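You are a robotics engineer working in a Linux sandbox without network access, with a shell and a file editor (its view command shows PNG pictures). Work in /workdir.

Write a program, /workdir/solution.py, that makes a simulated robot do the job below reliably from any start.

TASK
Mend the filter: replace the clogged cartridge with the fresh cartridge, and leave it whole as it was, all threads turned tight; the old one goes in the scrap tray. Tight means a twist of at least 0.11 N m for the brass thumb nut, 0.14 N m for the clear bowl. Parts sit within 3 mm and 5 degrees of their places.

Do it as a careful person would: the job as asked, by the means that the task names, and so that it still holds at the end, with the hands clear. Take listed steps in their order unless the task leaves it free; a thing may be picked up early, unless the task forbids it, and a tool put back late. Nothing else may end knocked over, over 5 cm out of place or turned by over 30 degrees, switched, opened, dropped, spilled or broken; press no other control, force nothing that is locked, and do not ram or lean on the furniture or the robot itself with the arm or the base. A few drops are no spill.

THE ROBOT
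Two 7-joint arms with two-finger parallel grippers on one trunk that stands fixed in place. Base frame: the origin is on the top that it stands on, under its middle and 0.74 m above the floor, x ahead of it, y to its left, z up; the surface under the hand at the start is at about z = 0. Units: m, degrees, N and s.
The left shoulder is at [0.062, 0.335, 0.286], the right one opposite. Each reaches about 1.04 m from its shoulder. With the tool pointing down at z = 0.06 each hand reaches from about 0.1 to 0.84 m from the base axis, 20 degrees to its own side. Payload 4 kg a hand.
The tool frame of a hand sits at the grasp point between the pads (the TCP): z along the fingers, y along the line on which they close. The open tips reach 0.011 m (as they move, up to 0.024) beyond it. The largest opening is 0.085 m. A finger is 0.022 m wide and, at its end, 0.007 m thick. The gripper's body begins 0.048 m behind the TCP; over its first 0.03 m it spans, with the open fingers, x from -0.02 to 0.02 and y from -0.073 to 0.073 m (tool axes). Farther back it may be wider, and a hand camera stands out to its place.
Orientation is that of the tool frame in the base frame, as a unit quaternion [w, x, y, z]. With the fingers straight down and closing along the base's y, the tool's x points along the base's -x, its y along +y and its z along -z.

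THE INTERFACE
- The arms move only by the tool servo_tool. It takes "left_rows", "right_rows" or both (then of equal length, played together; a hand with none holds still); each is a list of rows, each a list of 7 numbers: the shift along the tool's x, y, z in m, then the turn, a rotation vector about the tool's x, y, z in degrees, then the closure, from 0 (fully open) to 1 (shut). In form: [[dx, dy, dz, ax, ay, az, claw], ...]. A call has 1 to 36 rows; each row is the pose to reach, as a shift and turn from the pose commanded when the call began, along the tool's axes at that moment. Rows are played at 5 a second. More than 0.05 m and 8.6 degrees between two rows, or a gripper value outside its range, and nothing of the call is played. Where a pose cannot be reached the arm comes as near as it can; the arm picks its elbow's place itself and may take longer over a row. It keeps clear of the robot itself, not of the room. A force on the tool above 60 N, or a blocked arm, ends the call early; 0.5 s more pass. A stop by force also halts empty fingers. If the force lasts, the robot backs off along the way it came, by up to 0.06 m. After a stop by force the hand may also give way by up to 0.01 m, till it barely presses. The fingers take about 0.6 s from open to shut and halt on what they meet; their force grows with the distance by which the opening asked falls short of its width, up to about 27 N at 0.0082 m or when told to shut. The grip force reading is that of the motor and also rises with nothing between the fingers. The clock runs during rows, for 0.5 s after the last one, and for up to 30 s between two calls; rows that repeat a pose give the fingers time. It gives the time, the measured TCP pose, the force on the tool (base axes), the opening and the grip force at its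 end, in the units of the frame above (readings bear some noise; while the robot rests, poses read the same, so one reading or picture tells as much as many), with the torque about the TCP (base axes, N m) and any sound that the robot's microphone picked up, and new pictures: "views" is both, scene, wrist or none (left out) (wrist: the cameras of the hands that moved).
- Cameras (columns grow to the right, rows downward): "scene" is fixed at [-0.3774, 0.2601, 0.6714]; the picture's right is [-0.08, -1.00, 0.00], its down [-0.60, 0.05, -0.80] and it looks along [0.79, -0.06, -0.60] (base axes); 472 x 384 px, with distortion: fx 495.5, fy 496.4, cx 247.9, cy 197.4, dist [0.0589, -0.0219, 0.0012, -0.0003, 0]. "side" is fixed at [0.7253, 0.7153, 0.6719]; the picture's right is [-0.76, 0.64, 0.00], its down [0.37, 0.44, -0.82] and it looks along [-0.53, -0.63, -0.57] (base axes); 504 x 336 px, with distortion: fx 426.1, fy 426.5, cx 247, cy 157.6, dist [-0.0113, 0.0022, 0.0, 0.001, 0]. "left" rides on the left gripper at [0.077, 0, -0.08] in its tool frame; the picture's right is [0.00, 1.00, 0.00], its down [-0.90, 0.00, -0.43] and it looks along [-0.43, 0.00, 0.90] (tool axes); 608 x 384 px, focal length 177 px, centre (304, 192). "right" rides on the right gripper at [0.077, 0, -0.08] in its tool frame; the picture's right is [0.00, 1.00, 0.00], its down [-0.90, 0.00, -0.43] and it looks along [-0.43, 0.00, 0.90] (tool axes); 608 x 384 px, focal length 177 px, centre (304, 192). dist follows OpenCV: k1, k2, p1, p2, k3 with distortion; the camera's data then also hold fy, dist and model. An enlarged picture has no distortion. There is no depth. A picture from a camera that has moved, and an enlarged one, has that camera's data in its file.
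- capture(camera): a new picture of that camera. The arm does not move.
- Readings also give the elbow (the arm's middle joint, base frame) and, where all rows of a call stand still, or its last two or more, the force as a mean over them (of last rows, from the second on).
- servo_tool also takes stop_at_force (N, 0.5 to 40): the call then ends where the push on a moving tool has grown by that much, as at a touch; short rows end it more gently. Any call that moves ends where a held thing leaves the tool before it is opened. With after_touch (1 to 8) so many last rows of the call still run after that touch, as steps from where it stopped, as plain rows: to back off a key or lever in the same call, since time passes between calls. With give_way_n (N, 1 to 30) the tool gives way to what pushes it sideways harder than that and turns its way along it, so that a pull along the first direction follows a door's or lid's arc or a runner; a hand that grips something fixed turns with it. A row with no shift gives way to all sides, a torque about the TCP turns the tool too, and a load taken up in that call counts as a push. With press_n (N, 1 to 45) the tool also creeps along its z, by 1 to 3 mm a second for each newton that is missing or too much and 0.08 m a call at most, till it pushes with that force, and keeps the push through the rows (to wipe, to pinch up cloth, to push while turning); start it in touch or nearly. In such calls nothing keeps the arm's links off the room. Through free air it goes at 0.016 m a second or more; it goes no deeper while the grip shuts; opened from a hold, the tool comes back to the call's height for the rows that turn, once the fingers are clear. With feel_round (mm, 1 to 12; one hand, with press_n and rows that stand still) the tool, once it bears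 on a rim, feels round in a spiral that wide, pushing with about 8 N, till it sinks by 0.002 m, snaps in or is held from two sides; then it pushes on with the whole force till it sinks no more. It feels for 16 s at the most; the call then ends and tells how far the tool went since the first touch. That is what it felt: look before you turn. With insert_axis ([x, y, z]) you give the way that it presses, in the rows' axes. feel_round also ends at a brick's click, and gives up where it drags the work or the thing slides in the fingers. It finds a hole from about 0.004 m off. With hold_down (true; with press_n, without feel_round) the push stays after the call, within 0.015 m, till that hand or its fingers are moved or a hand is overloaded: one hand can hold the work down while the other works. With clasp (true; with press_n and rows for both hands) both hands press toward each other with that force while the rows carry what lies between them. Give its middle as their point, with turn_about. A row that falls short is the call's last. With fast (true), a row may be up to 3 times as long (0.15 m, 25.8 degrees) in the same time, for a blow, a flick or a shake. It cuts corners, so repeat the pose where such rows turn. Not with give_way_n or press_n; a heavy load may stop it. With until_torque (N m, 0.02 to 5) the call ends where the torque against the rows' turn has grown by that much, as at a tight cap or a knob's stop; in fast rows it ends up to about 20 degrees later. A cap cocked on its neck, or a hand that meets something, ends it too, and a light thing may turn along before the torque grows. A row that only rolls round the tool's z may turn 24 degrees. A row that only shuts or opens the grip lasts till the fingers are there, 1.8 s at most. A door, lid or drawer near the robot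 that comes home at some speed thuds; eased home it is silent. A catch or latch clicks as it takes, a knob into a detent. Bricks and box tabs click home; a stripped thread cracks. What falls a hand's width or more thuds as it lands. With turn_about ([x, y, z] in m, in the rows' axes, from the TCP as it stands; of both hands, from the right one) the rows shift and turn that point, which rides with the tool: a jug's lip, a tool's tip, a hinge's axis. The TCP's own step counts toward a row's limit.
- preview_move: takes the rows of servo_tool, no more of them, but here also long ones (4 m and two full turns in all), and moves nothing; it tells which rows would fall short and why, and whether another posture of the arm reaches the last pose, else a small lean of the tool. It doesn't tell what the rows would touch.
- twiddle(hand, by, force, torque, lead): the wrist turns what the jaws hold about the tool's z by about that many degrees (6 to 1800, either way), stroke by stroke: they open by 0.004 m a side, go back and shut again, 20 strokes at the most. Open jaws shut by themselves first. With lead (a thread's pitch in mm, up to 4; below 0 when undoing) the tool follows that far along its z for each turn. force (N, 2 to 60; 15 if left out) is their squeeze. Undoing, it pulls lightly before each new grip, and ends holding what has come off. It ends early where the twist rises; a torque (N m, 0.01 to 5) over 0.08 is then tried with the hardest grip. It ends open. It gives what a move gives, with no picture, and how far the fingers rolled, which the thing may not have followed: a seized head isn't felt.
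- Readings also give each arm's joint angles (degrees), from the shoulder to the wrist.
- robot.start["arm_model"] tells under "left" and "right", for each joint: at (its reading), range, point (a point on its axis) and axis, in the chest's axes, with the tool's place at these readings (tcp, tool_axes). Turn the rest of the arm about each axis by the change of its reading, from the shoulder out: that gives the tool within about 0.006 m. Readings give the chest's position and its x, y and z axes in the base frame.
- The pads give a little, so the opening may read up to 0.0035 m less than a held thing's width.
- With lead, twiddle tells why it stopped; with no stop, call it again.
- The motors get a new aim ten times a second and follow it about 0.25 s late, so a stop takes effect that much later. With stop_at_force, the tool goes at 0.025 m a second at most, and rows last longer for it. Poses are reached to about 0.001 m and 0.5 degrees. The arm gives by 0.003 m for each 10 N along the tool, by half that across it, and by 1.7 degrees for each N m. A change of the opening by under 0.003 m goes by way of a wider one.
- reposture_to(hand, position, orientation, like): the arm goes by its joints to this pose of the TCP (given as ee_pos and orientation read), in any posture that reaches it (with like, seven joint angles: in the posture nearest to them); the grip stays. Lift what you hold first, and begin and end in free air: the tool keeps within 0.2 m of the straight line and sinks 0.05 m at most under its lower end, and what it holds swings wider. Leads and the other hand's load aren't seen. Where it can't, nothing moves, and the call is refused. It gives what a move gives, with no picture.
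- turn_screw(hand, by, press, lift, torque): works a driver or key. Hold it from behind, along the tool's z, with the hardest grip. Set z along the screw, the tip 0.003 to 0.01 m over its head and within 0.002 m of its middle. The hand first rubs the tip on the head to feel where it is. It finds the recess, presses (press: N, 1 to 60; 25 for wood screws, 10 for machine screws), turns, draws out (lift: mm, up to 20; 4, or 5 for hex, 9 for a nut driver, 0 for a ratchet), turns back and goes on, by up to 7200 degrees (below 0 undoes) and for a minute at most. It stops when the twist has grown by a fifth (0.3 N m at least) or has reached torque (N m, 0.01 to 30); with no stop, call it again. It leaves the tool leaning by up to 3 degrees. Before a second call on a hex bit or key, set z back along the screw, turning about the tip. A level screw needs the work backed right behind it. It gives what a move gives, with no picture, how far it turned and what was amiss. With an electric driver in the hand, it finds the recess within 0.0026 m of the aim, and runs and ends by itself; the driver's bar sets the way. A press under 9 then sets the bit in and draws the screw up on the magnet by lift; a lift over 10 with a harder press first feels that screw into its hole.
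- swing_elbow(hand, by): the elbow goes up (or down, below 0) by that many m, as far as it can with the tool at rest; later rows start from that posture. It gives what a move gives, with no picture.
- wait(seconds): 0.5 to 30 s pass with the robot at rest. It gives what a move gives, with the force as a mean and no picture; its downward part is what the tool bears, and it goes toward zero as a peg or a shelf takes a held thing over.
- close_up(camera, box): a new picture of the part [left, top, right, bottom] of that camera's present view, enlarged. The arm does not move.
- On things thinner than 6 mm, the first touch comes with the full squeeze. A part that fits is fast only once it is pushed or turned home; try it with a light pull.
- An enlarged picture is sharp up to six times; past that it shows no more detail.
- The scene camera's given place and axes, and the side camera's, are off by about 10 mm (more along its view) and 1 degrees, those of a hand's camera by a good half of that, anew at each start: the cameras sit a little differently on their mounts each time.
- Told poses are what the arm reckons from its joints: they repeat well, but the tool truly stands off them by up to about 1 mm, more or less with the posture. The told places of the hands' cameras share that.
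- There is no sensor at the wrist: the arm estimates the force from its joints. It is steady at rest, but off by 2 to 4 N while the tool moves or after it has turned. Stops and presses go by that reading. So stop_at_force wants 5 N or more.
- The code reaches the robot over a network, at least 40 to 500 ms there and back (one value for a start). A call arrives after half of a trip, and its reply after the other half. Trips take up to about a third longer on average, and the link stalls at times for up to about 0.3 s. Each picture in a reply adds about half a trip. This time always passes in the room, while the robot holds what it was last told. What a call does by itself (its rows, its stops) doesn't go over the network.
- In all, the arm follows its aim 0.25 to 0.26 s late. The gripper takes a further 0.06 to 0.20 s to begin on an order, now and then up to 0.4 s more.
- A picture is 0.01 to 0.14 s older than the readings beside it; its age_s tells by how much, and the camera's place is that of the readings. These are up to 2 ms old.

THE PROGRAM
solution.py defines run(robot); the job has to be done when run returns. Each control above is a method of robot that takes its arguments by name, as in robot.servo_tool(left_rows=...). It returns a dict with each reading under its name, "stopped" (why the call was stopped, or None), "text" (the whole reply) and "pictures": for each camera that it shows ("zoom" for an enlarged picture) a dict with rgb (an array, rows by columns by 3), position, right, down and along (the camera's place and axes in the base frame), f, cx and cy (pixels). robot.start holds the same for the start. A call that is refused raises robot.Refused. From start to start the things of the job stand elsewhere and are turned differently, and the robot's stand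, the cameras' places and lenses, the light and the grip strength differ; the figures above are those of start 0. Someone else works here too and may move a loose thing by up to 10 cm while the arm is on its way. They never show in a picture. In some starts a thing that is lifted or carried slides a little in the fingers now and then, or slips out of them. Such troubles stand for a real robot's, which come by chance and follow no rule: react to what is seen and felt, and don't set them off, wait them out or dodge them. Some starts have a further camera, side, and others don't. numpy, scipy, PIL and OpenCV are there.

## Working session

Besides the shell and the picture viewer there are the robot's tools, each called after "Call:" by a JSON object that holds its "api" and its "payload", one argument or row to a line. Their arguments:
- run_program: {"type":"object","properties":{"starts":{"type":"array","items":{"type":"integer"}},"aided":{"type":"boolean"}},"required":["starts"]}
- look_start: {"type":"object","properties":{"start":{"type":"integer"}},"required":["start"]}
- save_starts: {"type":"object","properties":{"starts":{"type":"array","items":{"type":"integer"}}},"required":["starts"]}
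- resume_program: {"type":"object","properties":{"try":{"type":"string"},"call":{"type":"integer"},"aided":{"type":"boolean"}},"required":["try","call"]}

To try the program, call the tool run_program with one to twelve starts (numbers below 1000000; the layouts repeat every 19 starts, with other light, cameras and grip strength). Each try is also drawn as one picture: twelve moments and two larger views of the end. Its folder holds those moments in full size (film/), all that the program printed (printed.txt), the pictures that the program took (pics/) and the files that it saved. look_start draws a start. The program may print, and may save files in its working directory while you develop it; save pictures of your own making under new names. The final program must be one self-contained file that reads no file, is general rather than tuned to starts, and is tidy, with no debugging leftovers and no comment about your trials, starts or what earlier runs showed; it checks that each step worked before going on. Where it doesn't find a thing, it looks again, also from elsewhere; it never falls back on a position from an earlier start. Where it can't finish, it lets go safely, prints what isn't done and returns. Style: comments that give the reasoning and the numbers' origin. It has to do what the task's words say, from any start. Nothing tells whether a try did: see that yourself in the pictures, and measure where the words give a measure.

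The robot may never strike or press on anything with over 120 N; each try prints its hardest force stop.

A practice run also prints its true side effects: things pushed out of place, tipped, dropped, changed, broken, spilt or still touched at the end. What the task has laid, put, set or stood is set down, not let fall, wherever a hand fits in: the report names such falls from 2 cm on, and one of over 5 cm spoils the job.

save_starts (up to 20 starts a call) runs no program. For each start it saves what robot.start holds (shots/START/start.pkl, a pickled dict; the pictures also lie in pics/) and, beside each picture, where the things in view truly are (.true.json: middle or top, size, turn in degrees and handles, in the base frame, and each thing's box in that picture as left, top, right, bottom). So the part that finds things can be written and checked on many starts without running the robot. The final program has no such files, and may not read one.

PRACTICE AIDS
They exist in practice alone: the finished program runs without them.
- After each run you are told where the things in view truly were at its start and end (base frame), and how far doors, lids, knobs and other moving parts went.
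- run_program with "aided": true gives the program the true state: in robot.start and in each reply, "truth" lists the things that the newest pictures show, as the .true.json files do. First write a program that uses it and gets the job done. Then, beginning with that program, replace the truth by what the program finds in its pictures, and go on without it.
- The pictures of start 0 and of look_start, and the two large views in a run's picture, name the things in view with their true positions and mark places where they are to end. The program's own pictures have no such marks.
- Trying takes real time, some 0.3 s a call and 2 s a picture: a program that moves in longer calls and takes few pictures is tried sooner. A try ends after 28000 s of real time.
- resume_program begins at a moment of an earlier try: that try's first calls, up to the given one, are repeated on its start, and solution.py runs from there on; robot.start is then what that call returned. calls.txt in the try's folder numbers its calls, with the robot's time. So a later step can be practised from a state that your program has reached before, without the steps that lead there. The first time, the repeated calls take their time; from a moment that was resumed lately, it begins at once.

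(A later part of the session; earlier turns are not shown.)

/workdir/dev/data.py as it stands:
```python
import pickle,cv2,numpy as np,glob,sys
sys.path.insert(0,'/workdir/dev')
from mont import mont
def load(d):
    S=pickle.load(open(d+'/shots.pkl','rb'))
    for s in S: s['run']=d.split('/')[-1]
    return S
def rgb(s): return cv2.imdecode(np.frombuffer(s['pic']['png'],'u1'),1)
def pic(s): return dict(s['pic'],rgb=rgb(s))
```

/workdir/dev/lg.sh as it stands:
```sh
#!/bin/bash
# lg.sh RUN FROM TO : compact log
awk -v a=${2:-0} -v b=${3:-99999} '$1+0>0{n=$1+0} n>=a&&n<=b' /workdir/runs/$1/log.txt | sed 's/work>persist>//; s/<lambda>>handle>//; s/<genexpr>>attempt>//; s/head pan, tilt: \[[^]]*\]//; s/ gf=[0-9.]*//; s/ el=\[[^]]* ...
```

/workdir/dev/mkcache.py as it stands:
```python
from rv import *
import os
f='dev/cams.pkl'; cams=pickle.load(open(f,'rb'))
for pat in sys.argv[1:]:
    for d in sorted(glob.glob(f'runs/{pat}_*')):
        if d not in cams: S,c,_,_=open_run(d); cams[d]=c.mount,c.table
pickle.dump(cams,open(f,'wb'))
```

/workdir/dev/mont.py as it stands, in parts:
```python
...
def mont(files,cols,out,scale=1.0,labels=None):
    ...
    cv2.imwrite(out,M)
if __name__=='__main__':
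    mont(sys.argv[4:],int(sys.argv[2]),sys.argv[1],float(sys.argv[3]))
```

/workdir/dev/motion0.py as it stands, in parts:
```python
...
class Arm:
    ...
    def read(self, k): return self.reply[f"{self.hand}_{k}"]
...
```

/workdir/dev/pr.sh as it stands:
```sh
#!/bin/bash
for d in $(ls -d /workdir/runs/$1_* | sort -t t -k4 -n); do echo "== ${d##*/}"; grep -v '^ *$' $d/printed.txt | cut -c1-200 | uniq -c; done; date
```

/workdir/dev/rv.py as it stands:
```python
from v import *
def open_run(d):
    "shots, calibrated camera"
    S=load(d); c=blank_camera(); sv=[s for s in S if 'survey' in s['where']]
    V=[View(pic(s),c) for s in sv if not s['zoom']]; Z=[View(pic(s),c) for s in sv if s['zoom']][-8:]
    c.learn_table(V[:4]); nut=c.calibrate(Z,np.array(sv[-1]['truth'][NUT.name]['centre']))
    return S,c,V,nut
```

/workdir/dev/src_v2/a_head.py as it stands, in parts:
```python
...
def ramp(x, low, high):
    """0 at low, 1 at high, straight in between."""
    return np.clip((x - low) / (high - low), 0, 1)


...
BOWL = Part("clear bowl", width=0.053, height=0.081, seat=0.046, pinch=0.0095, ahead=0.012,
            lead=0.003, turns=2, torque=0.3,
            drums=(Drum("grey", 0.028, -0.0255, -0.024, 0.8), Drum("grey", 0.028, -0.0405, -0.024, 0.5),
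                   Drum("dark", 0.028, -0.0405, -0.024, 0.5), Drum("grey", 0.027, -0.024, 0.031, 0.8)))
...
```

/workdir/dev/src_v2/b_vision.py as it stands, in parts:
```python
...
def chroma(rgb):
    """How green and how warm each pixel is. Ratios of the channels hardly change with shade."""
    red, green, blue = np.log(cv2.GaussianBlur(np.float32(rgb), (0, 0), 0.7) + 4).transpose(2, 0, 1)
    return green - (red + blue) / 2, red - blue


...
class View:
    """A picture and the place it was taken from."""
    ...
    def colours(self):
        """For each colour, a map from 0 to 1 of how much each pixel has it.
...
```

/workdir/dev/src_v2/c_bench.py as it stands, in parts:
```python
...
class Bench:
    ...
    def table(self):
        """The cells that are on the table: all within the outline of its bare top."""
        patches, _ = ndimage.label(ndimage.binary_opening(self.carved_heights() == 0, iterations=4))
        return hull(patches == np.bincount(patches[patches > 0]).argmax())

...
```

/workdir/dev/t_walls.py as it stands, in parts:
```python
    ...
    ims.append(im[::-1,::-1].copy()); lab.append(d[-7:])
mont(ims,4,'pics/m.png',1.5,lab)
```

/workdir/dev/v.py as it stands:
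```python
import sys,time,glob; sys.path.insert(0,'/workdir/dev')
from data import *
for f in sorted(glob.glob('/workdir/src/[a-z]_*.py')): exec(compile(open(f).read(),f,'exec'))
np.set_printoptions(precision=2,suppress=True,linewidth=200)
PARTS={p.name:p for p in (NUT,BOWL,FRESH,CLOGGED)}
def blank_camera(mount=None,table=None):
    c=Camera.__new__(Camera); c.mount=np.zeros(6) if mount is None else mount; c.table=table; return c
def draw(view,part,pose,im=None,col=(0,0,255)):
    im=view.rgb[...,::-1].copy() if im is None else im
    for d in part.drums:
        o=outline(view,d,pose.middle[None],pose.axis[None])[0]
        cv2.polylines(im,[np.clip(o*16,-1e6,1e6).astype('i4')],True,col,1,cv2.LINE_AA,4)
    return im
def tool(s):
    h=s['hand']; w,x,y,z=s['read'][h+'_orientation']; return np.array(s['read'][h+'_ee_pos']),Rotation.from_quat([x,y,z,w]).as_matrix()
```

Call:
{"api": "run_program", "payload": {
  "starts": [0,1,2,3,5,6,8,9,10,11,13,17],
  "aided": true
}}

```text
start 0: the program ran to its end; ended at 745 s after 484 calls; force stops 0; side effects: filter old was dropped, not set down; picture: runs/016_start0/film.png
truly, at the start (base frame, m): fresh cartridge middle [0.086, 0.113, 0.026], turned -34.0 degrees; brass thumb nut middle [0.223, 0.074, 0.106], turned -135.0 degrees; clear bowl middle [0.223, 0.074, 0.087], turned -135.0 degrees; clogged cartridge middle [0.223, 0.074, 0.072], turned -135.0 degrees; scrap tray top [0.407, 0.244, 0.004], turned -135.0 degrees; leaflet middle [0.424, -0.057, 0.133], turned -148.0 degrees; scrap tray middle [0.407, 0.244, 0.02], turned -135.0 degrees
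truly, at the end (base frame, m): fresh cartridge middle [0.086, 0.113, 0.026], turned -34.0 degrees; brass thumb nut middle [0.285, 0.29, 0.008], turned 5.0 degrees; clear bowl middle [0.194, 0.22, 0.027], turned -68.0 degrees; clogged cartridge middle [0.431, 0.274, 0.021], turned -46.0 degrees; scrap tray top [0.407, 0.245, 0.004], turned -135.0 degrees; leaflet middle [0.424, -0.057, 0.133], turned -148.0 degrees

start 1: the program ran to its end; ended at 648 s after 409 calls; force stops 0; side effects: filter old was dropped, not set down; picture: runs/016_start1/film.png
truly, at the start (base frame, m): fresh cartridge middle [0.096, 0.011, 0.026], turned -60.0 degrees; brass thumb nut middle [0.223, 0.074, 0.106], turned -135.0 degrees; clear bowl middle [0.223, 0.074, 0.087], turned -135.0 degrees; clogged cartridge middle [0.223, 0.074, 0.072], turned -135.0 degrees; scrap tray top [0.407, 0.244, 0.004], turned -135.0 degrees; leaflet middle [0.412, -0.109, 0.133], turned -137.0 degrees; scrap tray middle [0.407, 0.244, 0.02], turned -135.0 degrees
truly, at the end (base frame, m): fresh cartridge middle [0.096, 0.011, 0.026], turned -60.0 degrees; brass thumb nut middle [0.255, 0.2, 0.008], turned -35.0 degrees; clear bowl middle [0.135, 0.17, 0.041], turned -168.0 degrees; clogged cartridge middle [0.382, 0.227, 0.03], turned -97.0 degrees; scrap tray top [0.407, 0.244, 0.004], turned -135.0 degrees; leaflet middle [0.412, -0.109, 0.133], turned -137.0 degrees

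start 2: the program ran to its end; ended at 1080 s after 566 calls; force stops 0; side effects: none; picture: runs/016_start2/film.png
truly, at the start (base frame, m): fresh cartridge middle [0.212, 0.01, 0.026], turned -160.0 degrees; brass thumb nut middle [0.205, 0.11, 0.106], turned -90.0 degrees; clear bowl middle [0.205, 0.11, 0.087], turned -90.0 degrees; clogged cartridge middle [0.205, 0.11, 0.072], turned -90.0 degrees; scrap tray top [0.215, 0.36, 0.004], turned -90.0 degrees; leaflet middle [0.471, 0.089, 0.133], turned -77.0 degrees; scrap tray middle [0.215, 0.36, 0.02], turned -90.0 degrees
truly, at the end (base frame, m): fresh cartridge middle [0.205, 0.111, 0.072], turned 140.0 degrees; brass thumb nut middle [0.205, 0.11, 0.106], turned 145.0 degrees; clear bowl middle [0.205, 0.11, 0.087], turned 28.0 degrees; clogged cartridge middle [0.216, 0.345, 0.03], turned -86.0 degrees; scrap tray top [0.215, 0.36, 0.004], turned -90.0 degrees; leaflet middle [0.471, 0.089, 0.133], turned -77.0 degrees; scrap tray middle [0.215, 0.36, 0.02], turned -90.0 degrees

start 3: the program ran to its end; ended at 927 s after 507 calls; force stops 0; side effects: none; picture: runs/016_start3/film.png
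truly, at the start (base frame, m): fresh cartridge middle [0.075, 0.112, 0.026], turned 133.0 degrees; brass thumb nut middle [0.223, 0.074, 0.106], turned -135.0 degrees; clear bowl middle [0.223, 0.074, 0.087], turned -135.0 degrees; clogged cartridge middle [0.223, 0.074, 0.072], turned -135.0 degrees; scrap tray top [0.407, 0.244, 0.004], turned -135.0 degrees; leaflet middle [0.419, -0.083, 0.133], turned -117.0 degrees; scrap tray middle [0.407, 0.244, 0.02], turned -135.0 degrees
truly, at the end (base frame, m): fresh cartridge middle [0.222, 0.074, 0.072], turned 117.0 degrees; brass thumb nut middle [0.223, 0.074, 0.106], turned -134.0 degrees; clear bowl middle [0.223, 0.074, 0.087], turned -51.0 degrees; clogged cartridge middle [0.408, 0.248, 0.021], turned 45.0 degrees; scrap tray top [0.407, 0.245, 0.004], turned -135.0 degrees; leaflet middle [0.419, -0.083, 0.133], turned -117.0 degrees; scrap tray middle [0.407, 0.245, 0.02], turned -135.0 degrees

start 5: the program ran to its end; ended at 772 s after 454 calls; force stops 0; side effects: none; picture: runs/016_start5/film.png
truly, at the start (base frame, m): fresh cartridge middle [0.209, 0.018, 0.026], turned 164.0 degrees; brass thumb nut middle [0.305, 0.11, 0.106], turned -90.0 degrees; clear bowl middle [0.305, 0.11, 0.087], turned -90.0 degrees; clogged cartridge middle [0.305, 0.11, 0.072], turned -90.0 degrees; scrap tray top [0.315, 0.36, 0.004], turned -90.0 degrees; leaflet middle [0.556, 0.244, 0.133], turned -98.0 degrees; scrap tray middle [0.315, 0.36, 0.02], turned -90.0 degrees
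truly, at the end (base frame, m): fresh cartridge middle [0.209, 0.018, 0.026], turned 164.0 degrees; brass thumb nut middle [0.305, 0.11, 0.106], turned -90.0 degrees; clear bowl middle [0.031, 0.124, 0.027], turned 77.0 degrees; clogged cartridge middle [0.305, 0.11, 0.072], turned -90.0 degrees; scrap tray top [0.315, 0.36, 0.004], turned -90.0 degrees

start 6: the program ran to its end; ended at 865 s after 472 calls; force stops 0; side effects: none; picture: runs/016_start6/film.png
truly, at the start (base frame, m): fresh cartridge middle [0.203, -0.184, 0.026], turned -60.0 degrees; brass thumb nut middle [0.205, 0.11, 0.106], turned -90.0 degrees; clear bowl middle [0.205, 0.11, 0.087], turned -90.0 degrees; clogged cartridge middle [0.205, 0.11, 0.072], turned -90.0 degrees; scrap tray top [0.215, 0.36, 0.004], turned -90.0 degrees; leaflet middle [0.467, 0.041, 0.133], turned -75.0 degrees; scrap tray middle [0.215, 0.36, 0.02], turned -90.0 degrees
truly, at the end (base frame, m): fresh cartridge middle [0.205, 0.11, 0.072], turned -59.0 degrees; brass thumb nut middle [0.205, 0.11, 0.106], turned -124.0 degrees; clear bowl middle [0.205, 0.11, 0.087], turned 13.0 degrees; clogged cartridge middle [0.214, 0.345, 0.03], turned -116.0 degrees; scrap tray top [0.215, 0.36, 0.004], turned -90.0 degrees; leaflet middle [0.467, 0.041, 0.133], turned -75.0 degrees; scrap tray middle [0.215, 0.36, 0.02], turned -90.0 degrees

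start 8: the program ran to its end; ended at 848 s after 365 calls; force stops 0; side effects: none; picture: runs/016_start8/film.png
truly, at the start (base frame, m): fresh cartridge middle [0.172, 0.0, 0.026], turned 101.0 degrees; brass thumb nut middle [0.305, 0.11, 0.106], turned -90.0 degrees; clear bowl middle [0.305, 0.11, 0.087], turned -90.0 degrees; clogged cartridge middle [0.305, 0.11, 0.072], turned -90.0 degrees; scrap tray top [0.315, 0.36, 0.004], turned -90.0 degrees; leaflet middle [0.552, 0.039, 0.133], turned -96.0 degrees; scrap tray middle [0.315, 0.36, 0.02], turned -90.0 degrees
truly, at the end (base frame, m): fresh cartridge middle [0.305, 0.11, 0.072], turned 105.0 degrees; brass thumb nut middle [0.305, 0.11, 0.106], turned 175.0 degrees; clear bowl middle [0.305, 0.11, 0.087], turned 92.0 degrees; clogged cartridge middle [0.317, 0.362, 0.03], turned -165.0 degrees; scrap tray top [0.315, 0.36, 0.004], turned -90.0 degrees; leaflet middle [0.552, 0.039, 0.133], turned -96.0 degrees; scrap tray middle [0.315, 0.36, 0.02], turned -90.0 degrees

start 9: the program ran to its end; ended at 1056 s after 619 calls; force stops 0; side effects: none; picture: runs/016_start9/film.png
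truly, at the start (base frame, m): fresh cartridge middle [0.308, -0.252, 0.026], turned -67.0 degrees; brass thumb nut middle [0.205, -0.09, 0.106], turned -90.0 degrees; clear bowl middle [0.205, -0.09, 0.087], turned -90.0 degrees; clogged cartridge middle [0.205, -0.09, 0.072], turned -90.0 degrees; scrap tray top [0.215, 0.16, 0.004], turned -90.0 degrees; leaflet middle [0.495, -0.002, 0.133], turned -91.0 degrees
truly, at the end (base frame, m): fresh cartridge middle [0.206, -0.09, 0.072], turned -68.0 degrees; brass thumb nut middle [0.205, -0.09, 0.106], turned -154.0 degrees; clear bowl middle [0.205, -0.09, 0.087], turned -89.0 degrees; clogged cartridge middle [0.211, 0.162, 0.03], turned -75.0 degrees; scrap tray top [0.215, 0.16, 0.004], turned -90.0 degrees; leaflet middle [0.495, -0.002, 0.133], turned -91.0 degrees; scrap tray middle [0.215, 0.16, 0.02], turned -90.0 degrees

start 10: the program ran to its end; ended at 784 s after 404 calls; force stops 0; side effects: none; picture: runs/016_start10/film.png
truly, at the start (base frame, m): fresh cartridge middle [0.379, 0.105, 0.026], turned 180.0 degrees; brass thumb nut middle [0.305, 0.11, 0.106], turned -90.0 degrees; clear bowl middle [0.305, 0.11, 0.087], turned -90.0 degrees; clogged cartridge middle [0.305, 0.11, 0.072], turned -90.0 degrees; scrap tray top [0.315, 0.36, 0.004], turned -90.0 degrees; leaflet middle [0.566, 0.023, 0.133], turned -83.0 degrees; scrap tray middle [0.315, 0.36, 0.02], turned -90.0 degrees
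truly, at the end (base frame, m): fresh cartridge middle [0.305, 0.109, 0.072], turned 45.0 degrees; brass thumb nut middle [0.305, 0.11, 0.106], turned 165.0 degrees; clear bowl middle [0.305, 0.11, 0.087], turned 5.0 degrees; clogged cartridge middle [0.318, 0.363, 0.03], turned -105.0 degrees; scrap tray top [0.315, 0.36, 0.004], turned -90.0 degrees; leaflet middle [0.566, 0.023, 0.133], turned -83.0 degrees; scrap tray middle [0.315, 0.36, 0.02], turned -90.0 degrees

start 11: the program ran to its end; ended at 955 s after 408 calls; force stops 0; side effects: none; picture: runs/016_start11/film.png
truly, at the start (base frame, m): fresh cartridge middle [0.042, -0.136, 0.026], turned -179.0 degrees; brass thumb nut middle [0.223, 0.074, 0.106], turned -135.0 degrees; clear bowl middle [0.223, 0.074, 0.087], turned -135.0 degrees; clogged cartridge middle [0.223, 0.074, 0.072], turned -135.0 degrees; scrap tray top [0.407, 0.244, 0.004], turned -135.0 degrees; leaflet middle [0.401, -0.093, 0.133], turned -126.0 degrees; scrap tray middle [0.407, 0.244, 0.02], turned -135.0 degrees
truly, at the end (base frame, m): fresh cartridge middle [0.224, 0.074, 0.072], turned 153.0 degrees; brass thumb nut middle [0.223, 0.074, 0.106], turned 98.0 degrees; clear bowl middle [0.223, 0.074, 0.087], turned -46.0 degrees; clogged cartridge middle [0.41, 0.244, 0.03], turned -71.0 degrees; scrap tray top [0.407, 0.244, 0.004], turned -135.0 degrees; leaflet middle [0.401, -0.093, 0.133], turned -126.0 degrees; scrap tray middle [0.407, 0.244, 0.02], turned -135.0 degrees

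start 13: the program ran to its end; ended at 875 s after 447 calls; force stops 0; side effects: none; picture: runs/016_start13/film.png
truly, at the start (base frame, m): fresh cartridge middle [0.158, -0.007, 0.026], turned 30.0 degrees; brass thumb nut middle [0.223, 0.074, 0.106], turned -135.0 degrees; clear bowl middle [0.223, 0.074, 0.087], turned -135.0 degrees; clogged cartridge middle [0.223, 0.074, 0.072], turned -135.0 degrees; scrap tray top [0.407, 0.244, 0.004], turned -135.0 degrees; leaflet middle [0.415, -0.028, 0.133], turned -138.0 degrees; scrap tray middle [0.407, 0.244, 0.02], turned -135.0 degrees
truly, at the end (base frame, m): fresh cartridge middle [0.223, 0.074, 0.072], turned -8.0 degrees; brass thumb nut middle [0.223, 0.074, 0.106], turned 76.0 degrees; clear bowl middle [0.223, 0.074, 0.087], turned -45.0 degrees; clogged cartridge middle [0.41, 0.245, 0.03], turned -100.0 degrees; scrap tray top [0.407, 0.244, 0.004], turned -135.0 degrees; leaflet middle [0.415, -0.028, 0.133], turned -138.0 degrees; scrap tray middle [0.407, 0.244, 0.02], turned -135.0 degrees

start 17: the program ran to its end; ended at 1077 s after 652 calls; force stops 0; side effects: none; picture: runs/016_start17/film.png
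truly, at the start (base frame, m): fresh cartridge middle [0.138, -0.126, 0.026], turned -72.0 degrees; brass thumb nut middle [0.205, -0.09, 0.106], turned -90.0 degrees; clear bowl middle [0.205, -0.09, 0.087], turned -90.0 degrees; clogged cartridge middle [0.205, -0.09, 0.072], turned -90.0 degrees; scrap tray top [0.215, 0.16, 0.004], turned -90.0 degrees; leaflet middle [0.454, -0.171, 0.133], turned -108.0 degrees; scrap tray middle [0.215, 0.16, 0.02], turned -90.0 degrees
truly, at the end (base frame, m): fresh cartridge middle [0.204, -0.089, 0.072], turned -146.0 degrees; brass thumb nut middle [0.205, -0.09, 0.106], turned 10.0 degrees; clear bowl middle [0.205, -0.09, 0.087], turned -2.0 degrees; clogged cartridge middle [0.225, 0.15, 0.03], turned 136.0 degrees; scrap tray top [0.215, 0.16, 0.004], turned -90.0 degrees; leaflet middle [0.454, -0.171, 0.133], turned -108.0 degrees; scrap tray middle [0.215, 0.16, 0.02], turned -90.0 degrees
```

```bash
cd /workdir && dev/pr.sh 016; grep -l -i "leant\|blocked" runs/016_*/log.txt; ls runs/016_start0
```

```text
== 016_start0
      1 STRESS steps [0, 2]
      1 STRESS drop clear bowl step 0 at [0.197 0.175 0.105]
      1 take off the clear bowl: it slipped out of the fingers
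      1 take off the clear bowl: it is not quite as it was
      1 STRESS drop clogged cartridge step 2 at [0.349 0.201 0.165]
      1 put the clogged cartridge in the scrap tray: it slipped out of the fingers
      1 Stopped: the clogged cartridge is nowhere to be seen. Not done: put the clogged cartridge in the scrap tray; put the fresh cartridge on the filter; screw the brass thumb nut tight; screw the clear bow
== 016_start1
      1 STRESS steps [2, 3]
      1 STRESS drop clogged cartridge step 2 at [0.376 0.221 0.127]
      1 put the clogged cartridge in the scrap tray: it slipped out of the fingers
      1 Stopped: the clogged cartridge is nowhere to be seen. Not done: put the clogged cartridge in the scrap tray; put the fresh cartridge on the filter; screw the brass thumb nut tight; screw the clear bow
== 016_start10
      1 STRESS steps [0, 3]
      1 STRESS drop clear bowl step 0 at [0.169 0.111 0.106]
      1 take off the clear bowl: it slipped out of the fingers
      1 STRESS drop fresh cartridge step 3 at [0.357 0.109 0.132]
      1 put the fresh cartridge on the filter: it slipped out of the fingers
      1 put the fresh cartridge on the filter: the hand was stopped on its way (stopped in row 4 (right hand): the arm was blocked (upper arm on something outside); the commanded pose is now the measured one)
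      1 The filter is mended: fresh cartridge in, nut and bowl tight, old cartridge in the tray.
== 016_start11
      1 STRESS steps [2, 3]
      1 STRESS drop clogged cartridge step 2 at [0.295 0.153 0.095]
      1 put the clogged cartridge in the scrap tray: it slipped out of the fingers
      1 STRESS drop fresh cartridge step 3 at [ 0.124 -0.075  0.096]
      1 put the fresh cartridge on the filter: it slipped out of the fingers
      1 screw the brass thumb nut tight: it is no longer where it was
      1 The filter is mended: fresh cartridge in, nut and bowl tight, old cartridge in the tray.
== 016_start13
      1 STRESS steps [0, 3]
      1 STRESS drop clear bowl step 0 at [0.138 0.167 0.106]
      1 take off the clear bowl: it slipped out of the fingers
      1 put the fresh cartridge on the filter: it is no longer where it was
      1 STRESS drop fresh cartridge step 3 at [0.207 0.063 0.149]
      1 put the fresh cartridge on the filter: it slipped out of the fingers
      1 The filter is mended: fresh cartridge in, nut and bowl tight, old cartridge in the tray.
== 016_start17
      1 STRESS steps [2, 3]
      1 take off the brass thumb nut: it slipped out of the fingers
      1 STRESS drop clogged cartridge step 2 at [ 0.228 -0.014  0.098]
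      2 put the clogged cartridge in the scrap tray: it slipped out of the fingers
      1 put the clogged cartridge in the scrap tray: it is no longer where it was
      1 put the clogged cartridge in the scrap tray: it slipped out of the fingers
      1 STRESS drop fresh cartridge step 3 at [ 0.178 -0.108  0.139]
      1 put the fresh cartridge on the filter: it slipped out of the fingers
      1 screw the brass thumb nut tight: it slipped out of the fingers
      1 The filter is mended: fresh cartridge in, nut and bowl tight, old cartridge in the tray.
== 016_start2
      1 STRESS steps [1, 3]
      1 STRESS drop brass thumb nut step 1 at [0.152 0.134 0.093]
      1 take off the brass thumb nut: it slipped out of the fingers
      1 STRESS drop fresh cartridge step 3 at [0.205 0.099 0.155]
      1 put the fresh cartridge on the filter: it slipped out of the fingers
      1 screw the brass thumb nut tight: it is no longer where it was
      1 screw the clear bowl tight: it is not quite as it was
      1 The filter is mended: fresh cartridge in, nut and bowl tight, old cartridge in the tray.
== 016_start3
      1 STRESS steps [2, 3]
      1 take off the brass thumb nut: it slipped out of the fingers
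      1 take off the brass thumb nut: it is not quite as it was
      1 take off the brass thumb nut: it has turned in the fingers
      1 STRESS drop clogged cartridge step 2 at [0.275 0.136 0.093]
      1 put the clogged cartridge in the scrap tray: it slipped out of the fingers
      1 STRESS drop fresh cartridge step 3 at [0.074 0.113 0.121]
      1 put the fresh cartridge on the filter: it slipped out of the fingers
      2 screw the brass thumb nut tight: it does not go down onto the filter
      1 The filter is mended: fresh cartridge in, nut and bowl tight, old cartridge in the tray.
== 016_start5
      1 STRESS steps [0, 5]
      1 STRESS drop clear bowl step 0 at [0.295 0.115 0.168]
      2 take off the clear bowl: it slipped out of the fingers
      6 take off the clear bowl: it is no longer where it was
      1 take off the clear bowl: it is not quite as it was
      1 take off the clear bowl: it is no longer where it was
      1 Stopped: could not take off the clear bowl. Not done: take off the clear bowl; take off the brass thumb nut; put the clogged cartridge in the scrap tray; put the fresh cartridge on the filter; screw t
== 016_start6
      1 STRESS steps [3, 4]
      1 STRESS drop fresh cartridge step 3 at [ 0.235 -0.126  0.098]
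      1 put the fresh cartridge on the filter: it slipped out of the fingers
      1 screw the brass thumb nut tight: it is no longer where it was
      1 STRESS drop brass thumb nut step 4 at [0.114 0.203 0.036]
      1 screw the brass thumb nut tight: it slipped out of the fingers
      1 screw the brass thumb nut tight: it has turned in the fingers
      1 The filter is mended: fresh cartridge in, nut and bowl tight, old cartridge in the tray.
== 016_start8
      1 STRESS steps [0, 5]
      1 STRESS drop clear bowl step 0 at [0.278 0.116 0.169]
      1 take off the clear bowl: it slipped out of the fingers
      1 take off the clear bowl: it is not quite as it was
      1 take off the brass thumb nut: the arm fell short of its aim
      1 put the fresh cartridge on the filter: it is not quite as it was
      1 STRESS drop clear bowl step 5 at [0.181 0.15  0.114]
      1 screw the clear bowl tight: it slipped out of the fingers
      1 The filter is mended: fresh cartridge in, nut and bowl tight, old cartridge in the tray.
== 016_start9
      1 STRESS steps [0, 2]
      1 STRESS drop clear bowl step 0 at [ 0.205 -0.094  0.168]
      1 take off the clear bowl: it slipped out of the fingers
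      1 STRESS drop clogged cartridge step 2 at [ 0.205 -0.091  0.093]
      1 put the clogged cartridge in the scrap tray: it slipped out of the fingers
      1 screw the brass thumb nut tight: it slipped out of the fingers
      1 screw the brass thumb nut tight: it is no longer where it was
      2 screw the clear bowl tight: it slipped out of the fingers
      1 The filter is mended: fresh cartridge in, nut and bowl tight, old cartridge in the tray.
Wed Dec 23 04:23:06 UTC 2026
runs/016_start10/log.txt
calls.txt
film
film.png
log.txt
pics
printed.txt
shots.pkl
solution.py
```

```bash
cd /workdir && W=200 dev/lg.sh 016_start5 50 175 | grep -v "preview_move\|cross>move\|close_up close_up\|swing_elbow" | sed 's/ F=\[[^]]*\]//' | head -120
```

```text
50 unscrew>spin 25 t=107.0 p=[0.306 0.1102 0.1126] hd=-164 tilt=0.0 o=0.0514 
51 unscrew>regrip>release>open_to 1 t=109.5 p=[0.306 0.1102 0.1126] hd=-164 tilt=0.0 o=0.0707 
52 unscrew>regrip>spin 25 t=115.5 p=[0.3059 0.1103 0.1126] hd=-75 tilt=0.2 o=0.0707 
53 unscrew>regrip>grip>open_to 1 t=117.7 p=[0.3054 0.1103 0.1126] hd=-75 tilt=0.1 o=0.0522 
54 unscrew>spin 25 t=123.7 p=[0.3062 0.1105 0.1144] hd=-165 tilt=0.4 o=0.0522 
55 unscrew>comes_off>nudge 1 t=124.9 p=[0.3053 0.1112 0.12] hd=-165 tilt=0.3 o=0.0522 
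57 put_aside>dropping_travel>rise>move 4 t=128.1 p=[0.3058 0.1104 0.1901] hd=-165 tilt=0.3 o=0.0522 
## STRESS drop clear bowl step 0 at [0.295 0.115 0.168]
59 put_aside>dropping_travel 4 t=131.4 p=[0.237 0.1263 0.206] hd=-172 tilt=0.4 o=0.0559 heard: thud
60 put_aside>dropping_travel>open_to 1 t=133.2 p=[0.237 0.1263 0.2059] hd=-172 tilt=0.3 o=0.0 
## take off the clear bowl: it slipped out of the fingers
61 find>open_to 1 t=135.1 p=[0.2369 0.1263 0.2058] hd=-172 tilt=0.3 o=0.0851 
66 find>picture capture taken
70 find>picture capture taken
74 find>picture capture taken
 FIT inspect clear bowl 0.46 at [-0.0088 0.1769 0.0221] ax [-0.97 0.19 -0.11] moved [ 1.2 6.9 -4.4] ERR [-59.8 12.9 -4.9] tilt 91
 FIT inspect clear bowl 0.23 at [0.027 0.1651 0.0578] ax [-0.01 -0.11 0.99] moved [ 4.6 -4.9 7.3] ERR [-24. 1.1 30.8] tilt 91
 FIT inspect clear bowl 0.33 at [0.0389 0.1677 0.0265] ax [ 0.98 -0.18 0.1 ] moved [ 0.3 -2.3 -0. ] ERR [-12.1 3.7 -0.5] tilt 91
 FIT inspect clear bowl 0.35 at [0.0012 0.1782 0.0178] ax [-0.88 0.3 -0.37] moved [ 3.1 -8. -8.7] ERR [-49.8 14.2 -9.2] tilt 91
 FIT inspect clear bowl 0.34 at [0.0442 0.1631 0.0378] ax [ 0.88 -0.27 0.38] moved [ 5.6 1.2 11.3] ERR [-6.8 -0.9 10.8] tilt 91
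100 pick_up>open_to 1 t=196.6 p=[0.0679 0.1552 0.1354] hd=-17 tilt=10.0 o=0.071 
 FIT confirm clear bowl 0.54 at [0.0456 0.1626 0.0399] ax [ 0.88 -0.27 0.38] moved [ 1.4 -0.4 0. ] ERR [-5.4 -1.4 12.9] tilt 91
102 pick_up>creep>move 7 {'stop_at_force': 10} t=200.1 p=[0.0632 0.1574 0.1035] hd=-17 tilt=10.0 o=0.071 
 FIT confirm clear bowl 0.51 at [0.0459 0.1623 0.0399] ax [ 0.88 -0.27 0.38] moved [ 0.3 -0.3 0. ] ERR [-5.1 -1.7 12.9] tilt 91
104 pick_up 10 {'stop_at_force': 10} t=204.2 p=[0.0566 0.1589 0.0551] hd=-17 tilt=10.0 o=0.071 
105 pick_up>grip>open_to 1 t=206.3 p=[0.0568 0.1587 0.0556] hd=-17 tilt=10.3 o=0.05 
107 put_aside>dropping_travel>travel>rise>move 4 t=210.2 p=[0.0568 0.1585 0.1205] hd=-17 tilt=10.0 o=0.0 row 4: the held thing left the tool; the commanded pose is now the measured one
## take off the clear bowl: it slipped out of the fingers
108 find>open_to 1 t=212.2 p=[0.0567 0.1585 0.1204] hd=-17 tilt=10.0 o=0.0847 
109 find>rise>move 2 t=213.7 p=[0.0571 0.1583 0.1504] hd=-17 tilt=10.0 o=0.0847 
115 find>picture capture taken
121 find>picture capture taken
130 find>picture capture taken
 FIT inspect clear bowl 0.29 at [0.0171 0.1303 0.0419] ax [0.36 0.09 0.93] moved [ 8.3 2.2 -8.6] ERR [-13.9 6.3 14.9] tilt 91
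 FIT inspect clear bowl 0.40 at [0.0175 0.1287 0.0261] ax [ 0.97 -0.22 -0.01] moved [ 0.6 0.6 -0.4] ERR [-13.5 4.7 -0.9] tilt 91
 FIT inspect clear bowl 0.40 at [0.0175 0.1287 0.0261] ax [ 0.97 -0.22 -0.01] moved [ 0.6 0.6 -0.4] ERR [-13.5 4.7 -0.9] tilt 91
 FIT inspect clear bowl 0.55 at [-0.0306 0.1401 0.0269] ax [-0.97 0.23 0.01] moved [ -7. -12.3 0.4] ERR [-61.6 16.1 -0.1] tilt 91
 FIT inspect clear bowl 0.56 at [-0.0306 0.1399 0.0273] ax [-0.97 0.23 0.01] moved [-7. 3.7 -9.2] ERR [-61.6 15.9 0.3] tilt 91
151 pick_up>dropping_travel>travel>move 9 t=289.4 p=[0.0056 0.14 0.1059] hd=-3 tilt=30.2 o=0.0847 
152 pick_up>open_to 1 t=291.1 p=[0.0063 0.1408 0.1053] hd=-3 tilt=30.1 o=0.0607 
 FIT confirm clear bowl 0.28 at [-0.0309 0.1394 0.0265] ax [-0.97 0.23 0. ] moved [-0.3 -0.5 0. ] ERR [-61.9 15.4 -0.5] tilt 91
154 pick_up>creep>move 7 {'stop_at_force': 10} t=294.4 p=[-0.0096 0.1393 0.0798] hd=-3 tilt=29.8 o=0.0607 
 FIT confirm clear bowl 0.17 at [-0.031 0.1396 0.0265] ax [-0.97 0.23 0. ] moved [-0.1 0.2 0. ] ERR [-62. 15.6 -0.5] tilt 91
## take off the clear bowl: it is no longer where it was
156 find>open_to 1 t=296.7 p=[-0.0093 0.1393 0.0798] hd=-3 tilt=29.8 o=0.0847 
157 find>rise>move 4 t=298.6 p=[-0.0089 0.1396 0.1505] hd=-3 tilt=29.8 o=0.0847 
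159 find>circle>dropping_travel>travel>rise>move 6 t=301.8 p=[-0.0097 0.1394 0.2553] hd=-3 tilt=29.7 o=0.0847 
162 find>picture capture taken
169 find>picture capture taken
174 find>picture capture taken
```

```bash
cd /workdir && python3 dev/mkcache.py 015 016 && cat > dev/t_insp.py <<'EOF'
from v import *
cams=pickle.load(open('dev/cams.pkl','rb'))
import re
def inspections(pats):
    "yields run, part, shots(3), camera"
    for pat in pats:
        for d in sorted(glob.glob(f'runs/{pat}*')):
            if d not in cams: continue
            L=open(d+'/log.txt').read()
            if '>inspect>' not in L: continue
            S=load(d); c=blank_camera(*cams[d]); I=[s for s in S if '>inspect>' in s['where']]
            for i in range(0,len(I)-2,3):
                g=I[i:i+3]; m=re.search(r'\n%d [^\n]*\n +FIT inspect (.*?) -?\d\.\d\d at'%g[2]['n'],L)
                if m: yield d,PARTS[m[1]],g,c
if __name__=='__main__':
    ims=[];lab=[]
    for d,P,g,c in inspections(sys.argv[2:]):
        if sys.argv[1] not in P.name: continue
        for s in g:
            ims.append(cv2.resize(rgb(s)[...,::-1],(300,300))); lab.append(f"{d[5:].replace('start','')} {s['n']} t{s['truth'][P.name].get('tilt')}")
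    print(len(ims)); mont(ims,6,'pics/m.png',1,lab)
EOF
python3 dev/t_insp.py bowl 016
```

```text
57
```

View /workdir/pics/m.png

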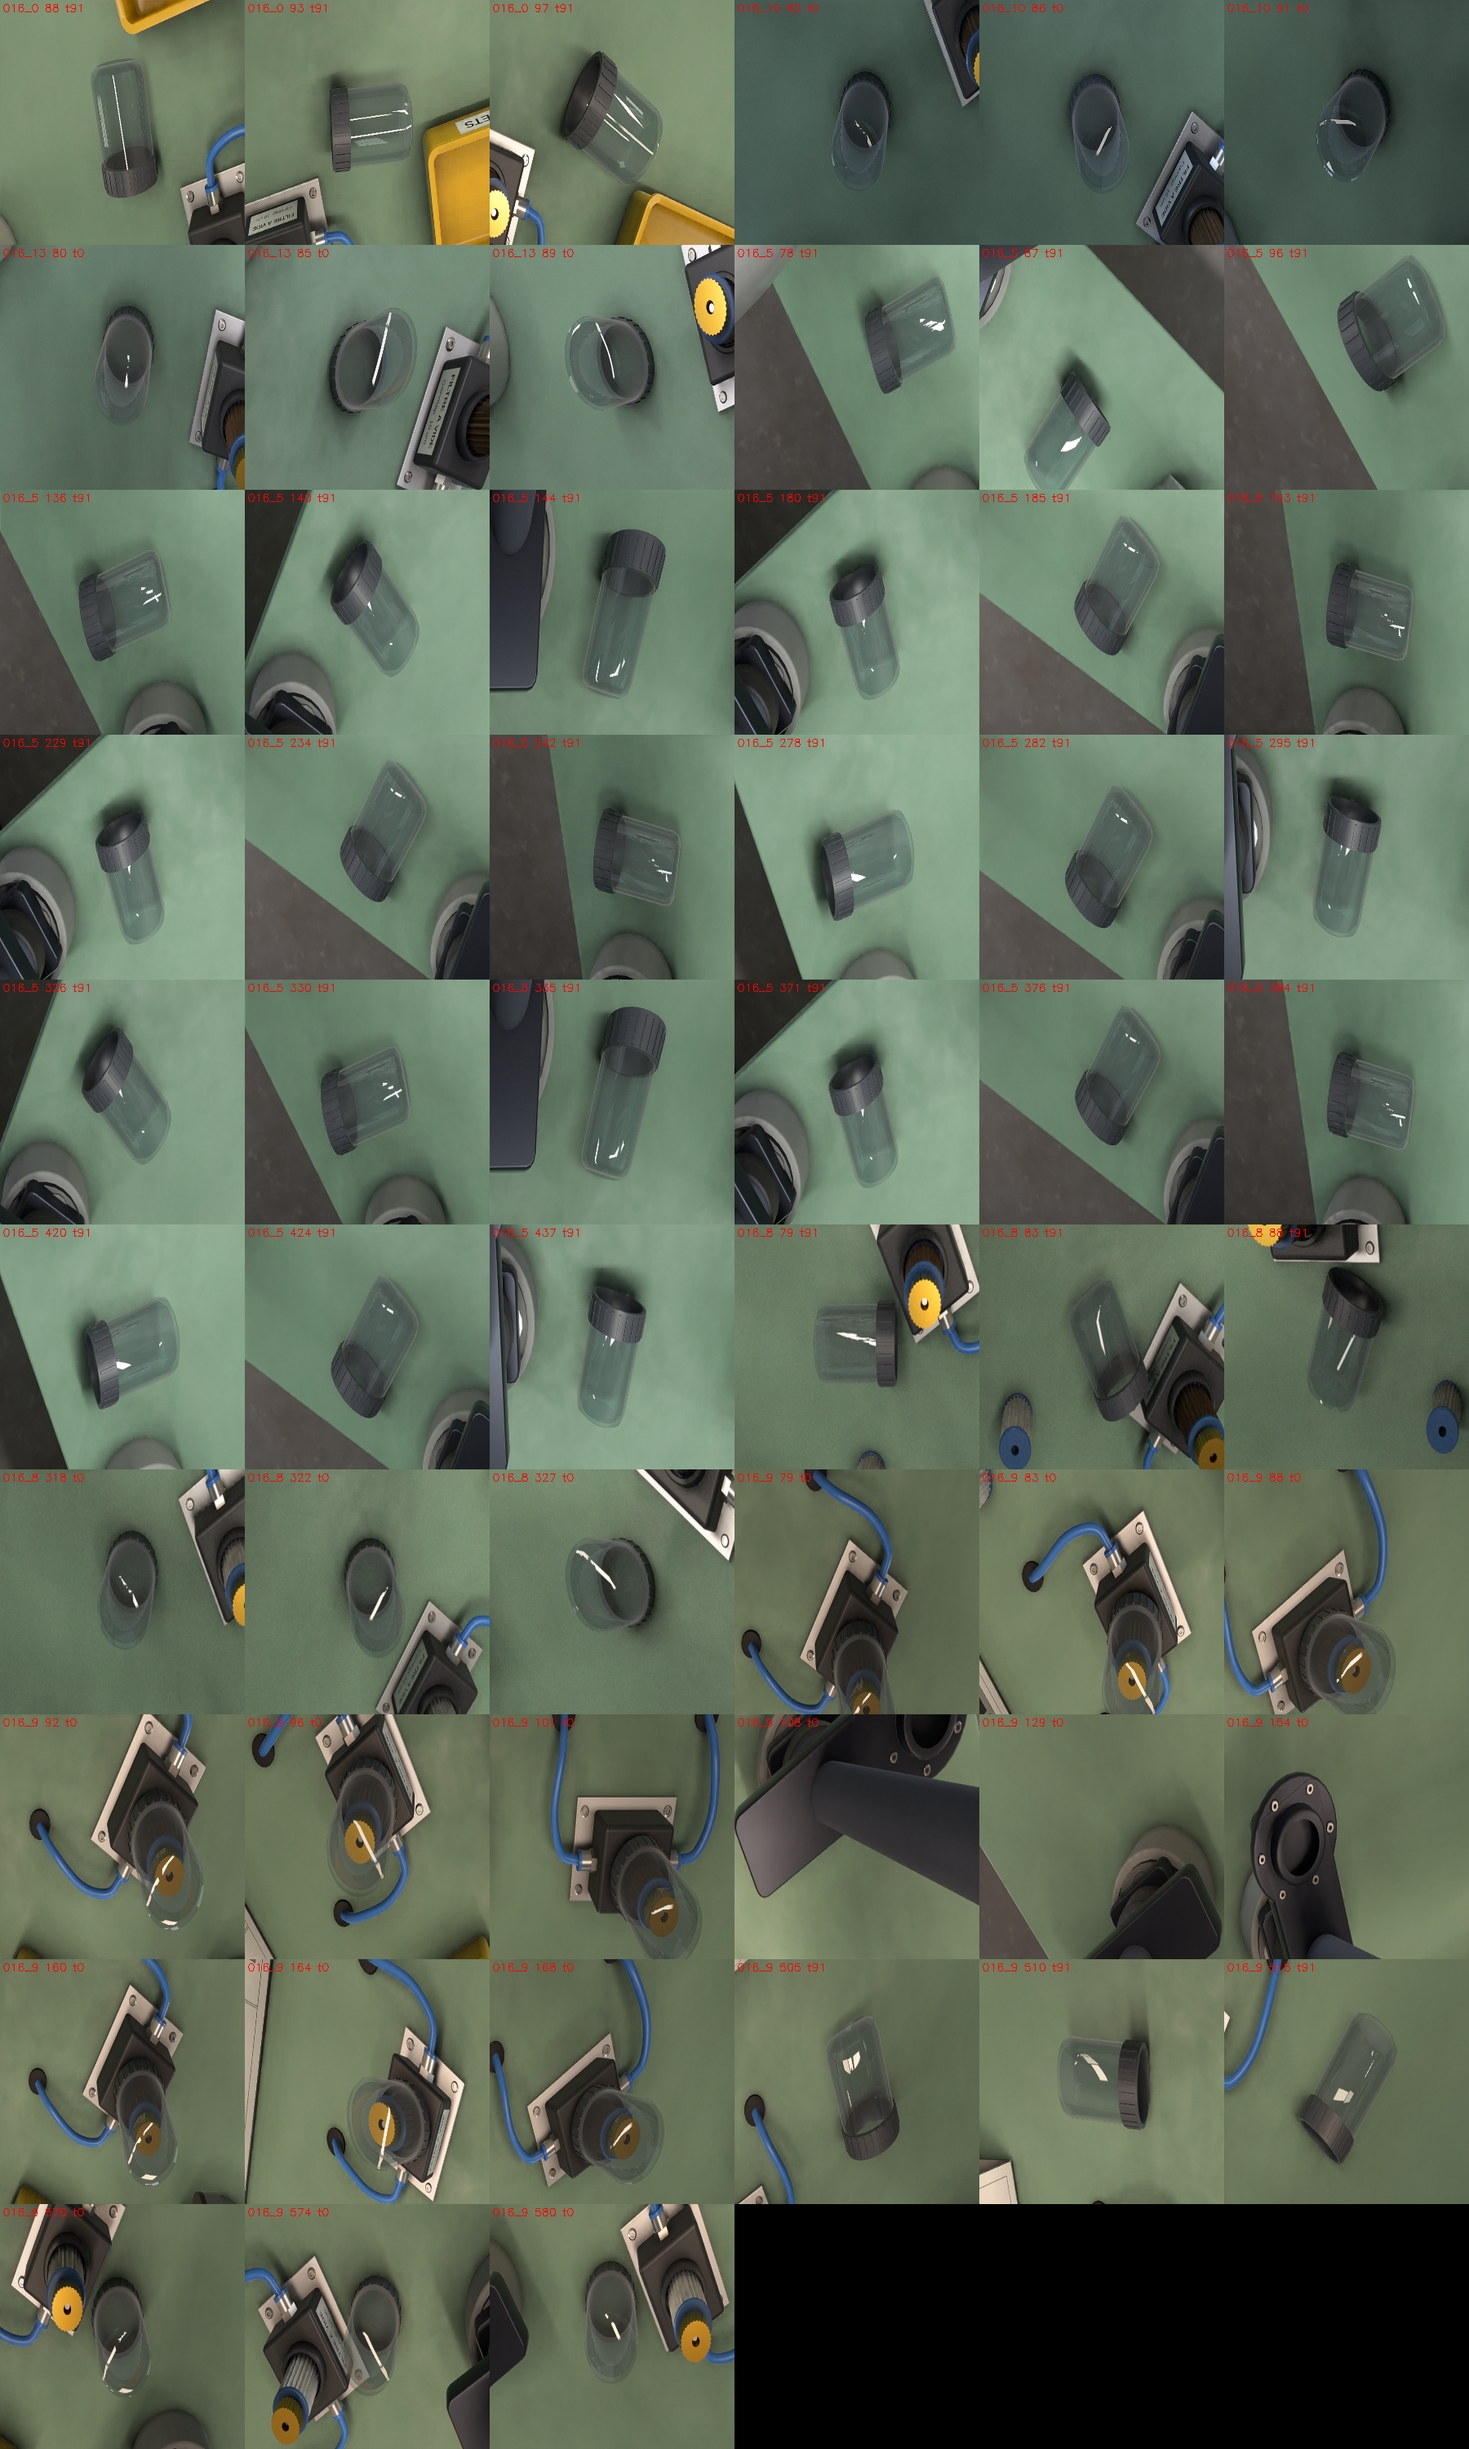

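```bash
cd /workdir && cat > /tmp/t1.py <<'EOF'
import sys; sys.path.insert(0,'dev')
from t_insp import *
ims=[];lab=[]
for d,P,g,c in inspections(['016']):
    if P is not BOWL: continue
    if (d[-2:],g[0]['n']) not in (('t0',88),('10',83),('t5',136),('t8',79),('t9',505),('13',80)): continue
    v=View(pic(g[1]),c); green,warm=chroma(v.rgb); green-=c.table[0]; warm-=c.table[1]
    print(d,c.table,v.rgb.shape)
    for im in (v.rgb[...,::-1], ramp(-green,-.02,.1)*255, ramp(-warm,-.05,.2)*255, ramp(v.colours['dark']-np.median(v.colours['dark']),-.2,.5)*255):
        im=np.uint8(im); im=cv2.cvtColor(im,cv2.COLOR_GRAY2BGR) if im.ndim==2 else im
        ims.append(cv2.resize(im,(380,240))); lab.append(d[-7:])
mont(ims,4,'pics/m.png',1,lab)
EOF
python3 /tmp/t1.py
```

```text
runs/016_start0 (np.float32(0.18997526), np.float32(0.09638357)) (384, 608, 3)
runs/016_start13 (np.float32(0.16568756), np.float32(-0.03281808)) (384, 608, 3)
runs/016_start5 (np.float32(0.18375301), np.float32(-0.025206566)) (384, 608, 3)
runs/016_start8 (np.float32(0.1853137), np.float32(0.06259537)) (384, 608, 3)
runs/016_start9 (np.float32(0.18098307), np.float32(0.15628195)) (384, 608, 3)
```

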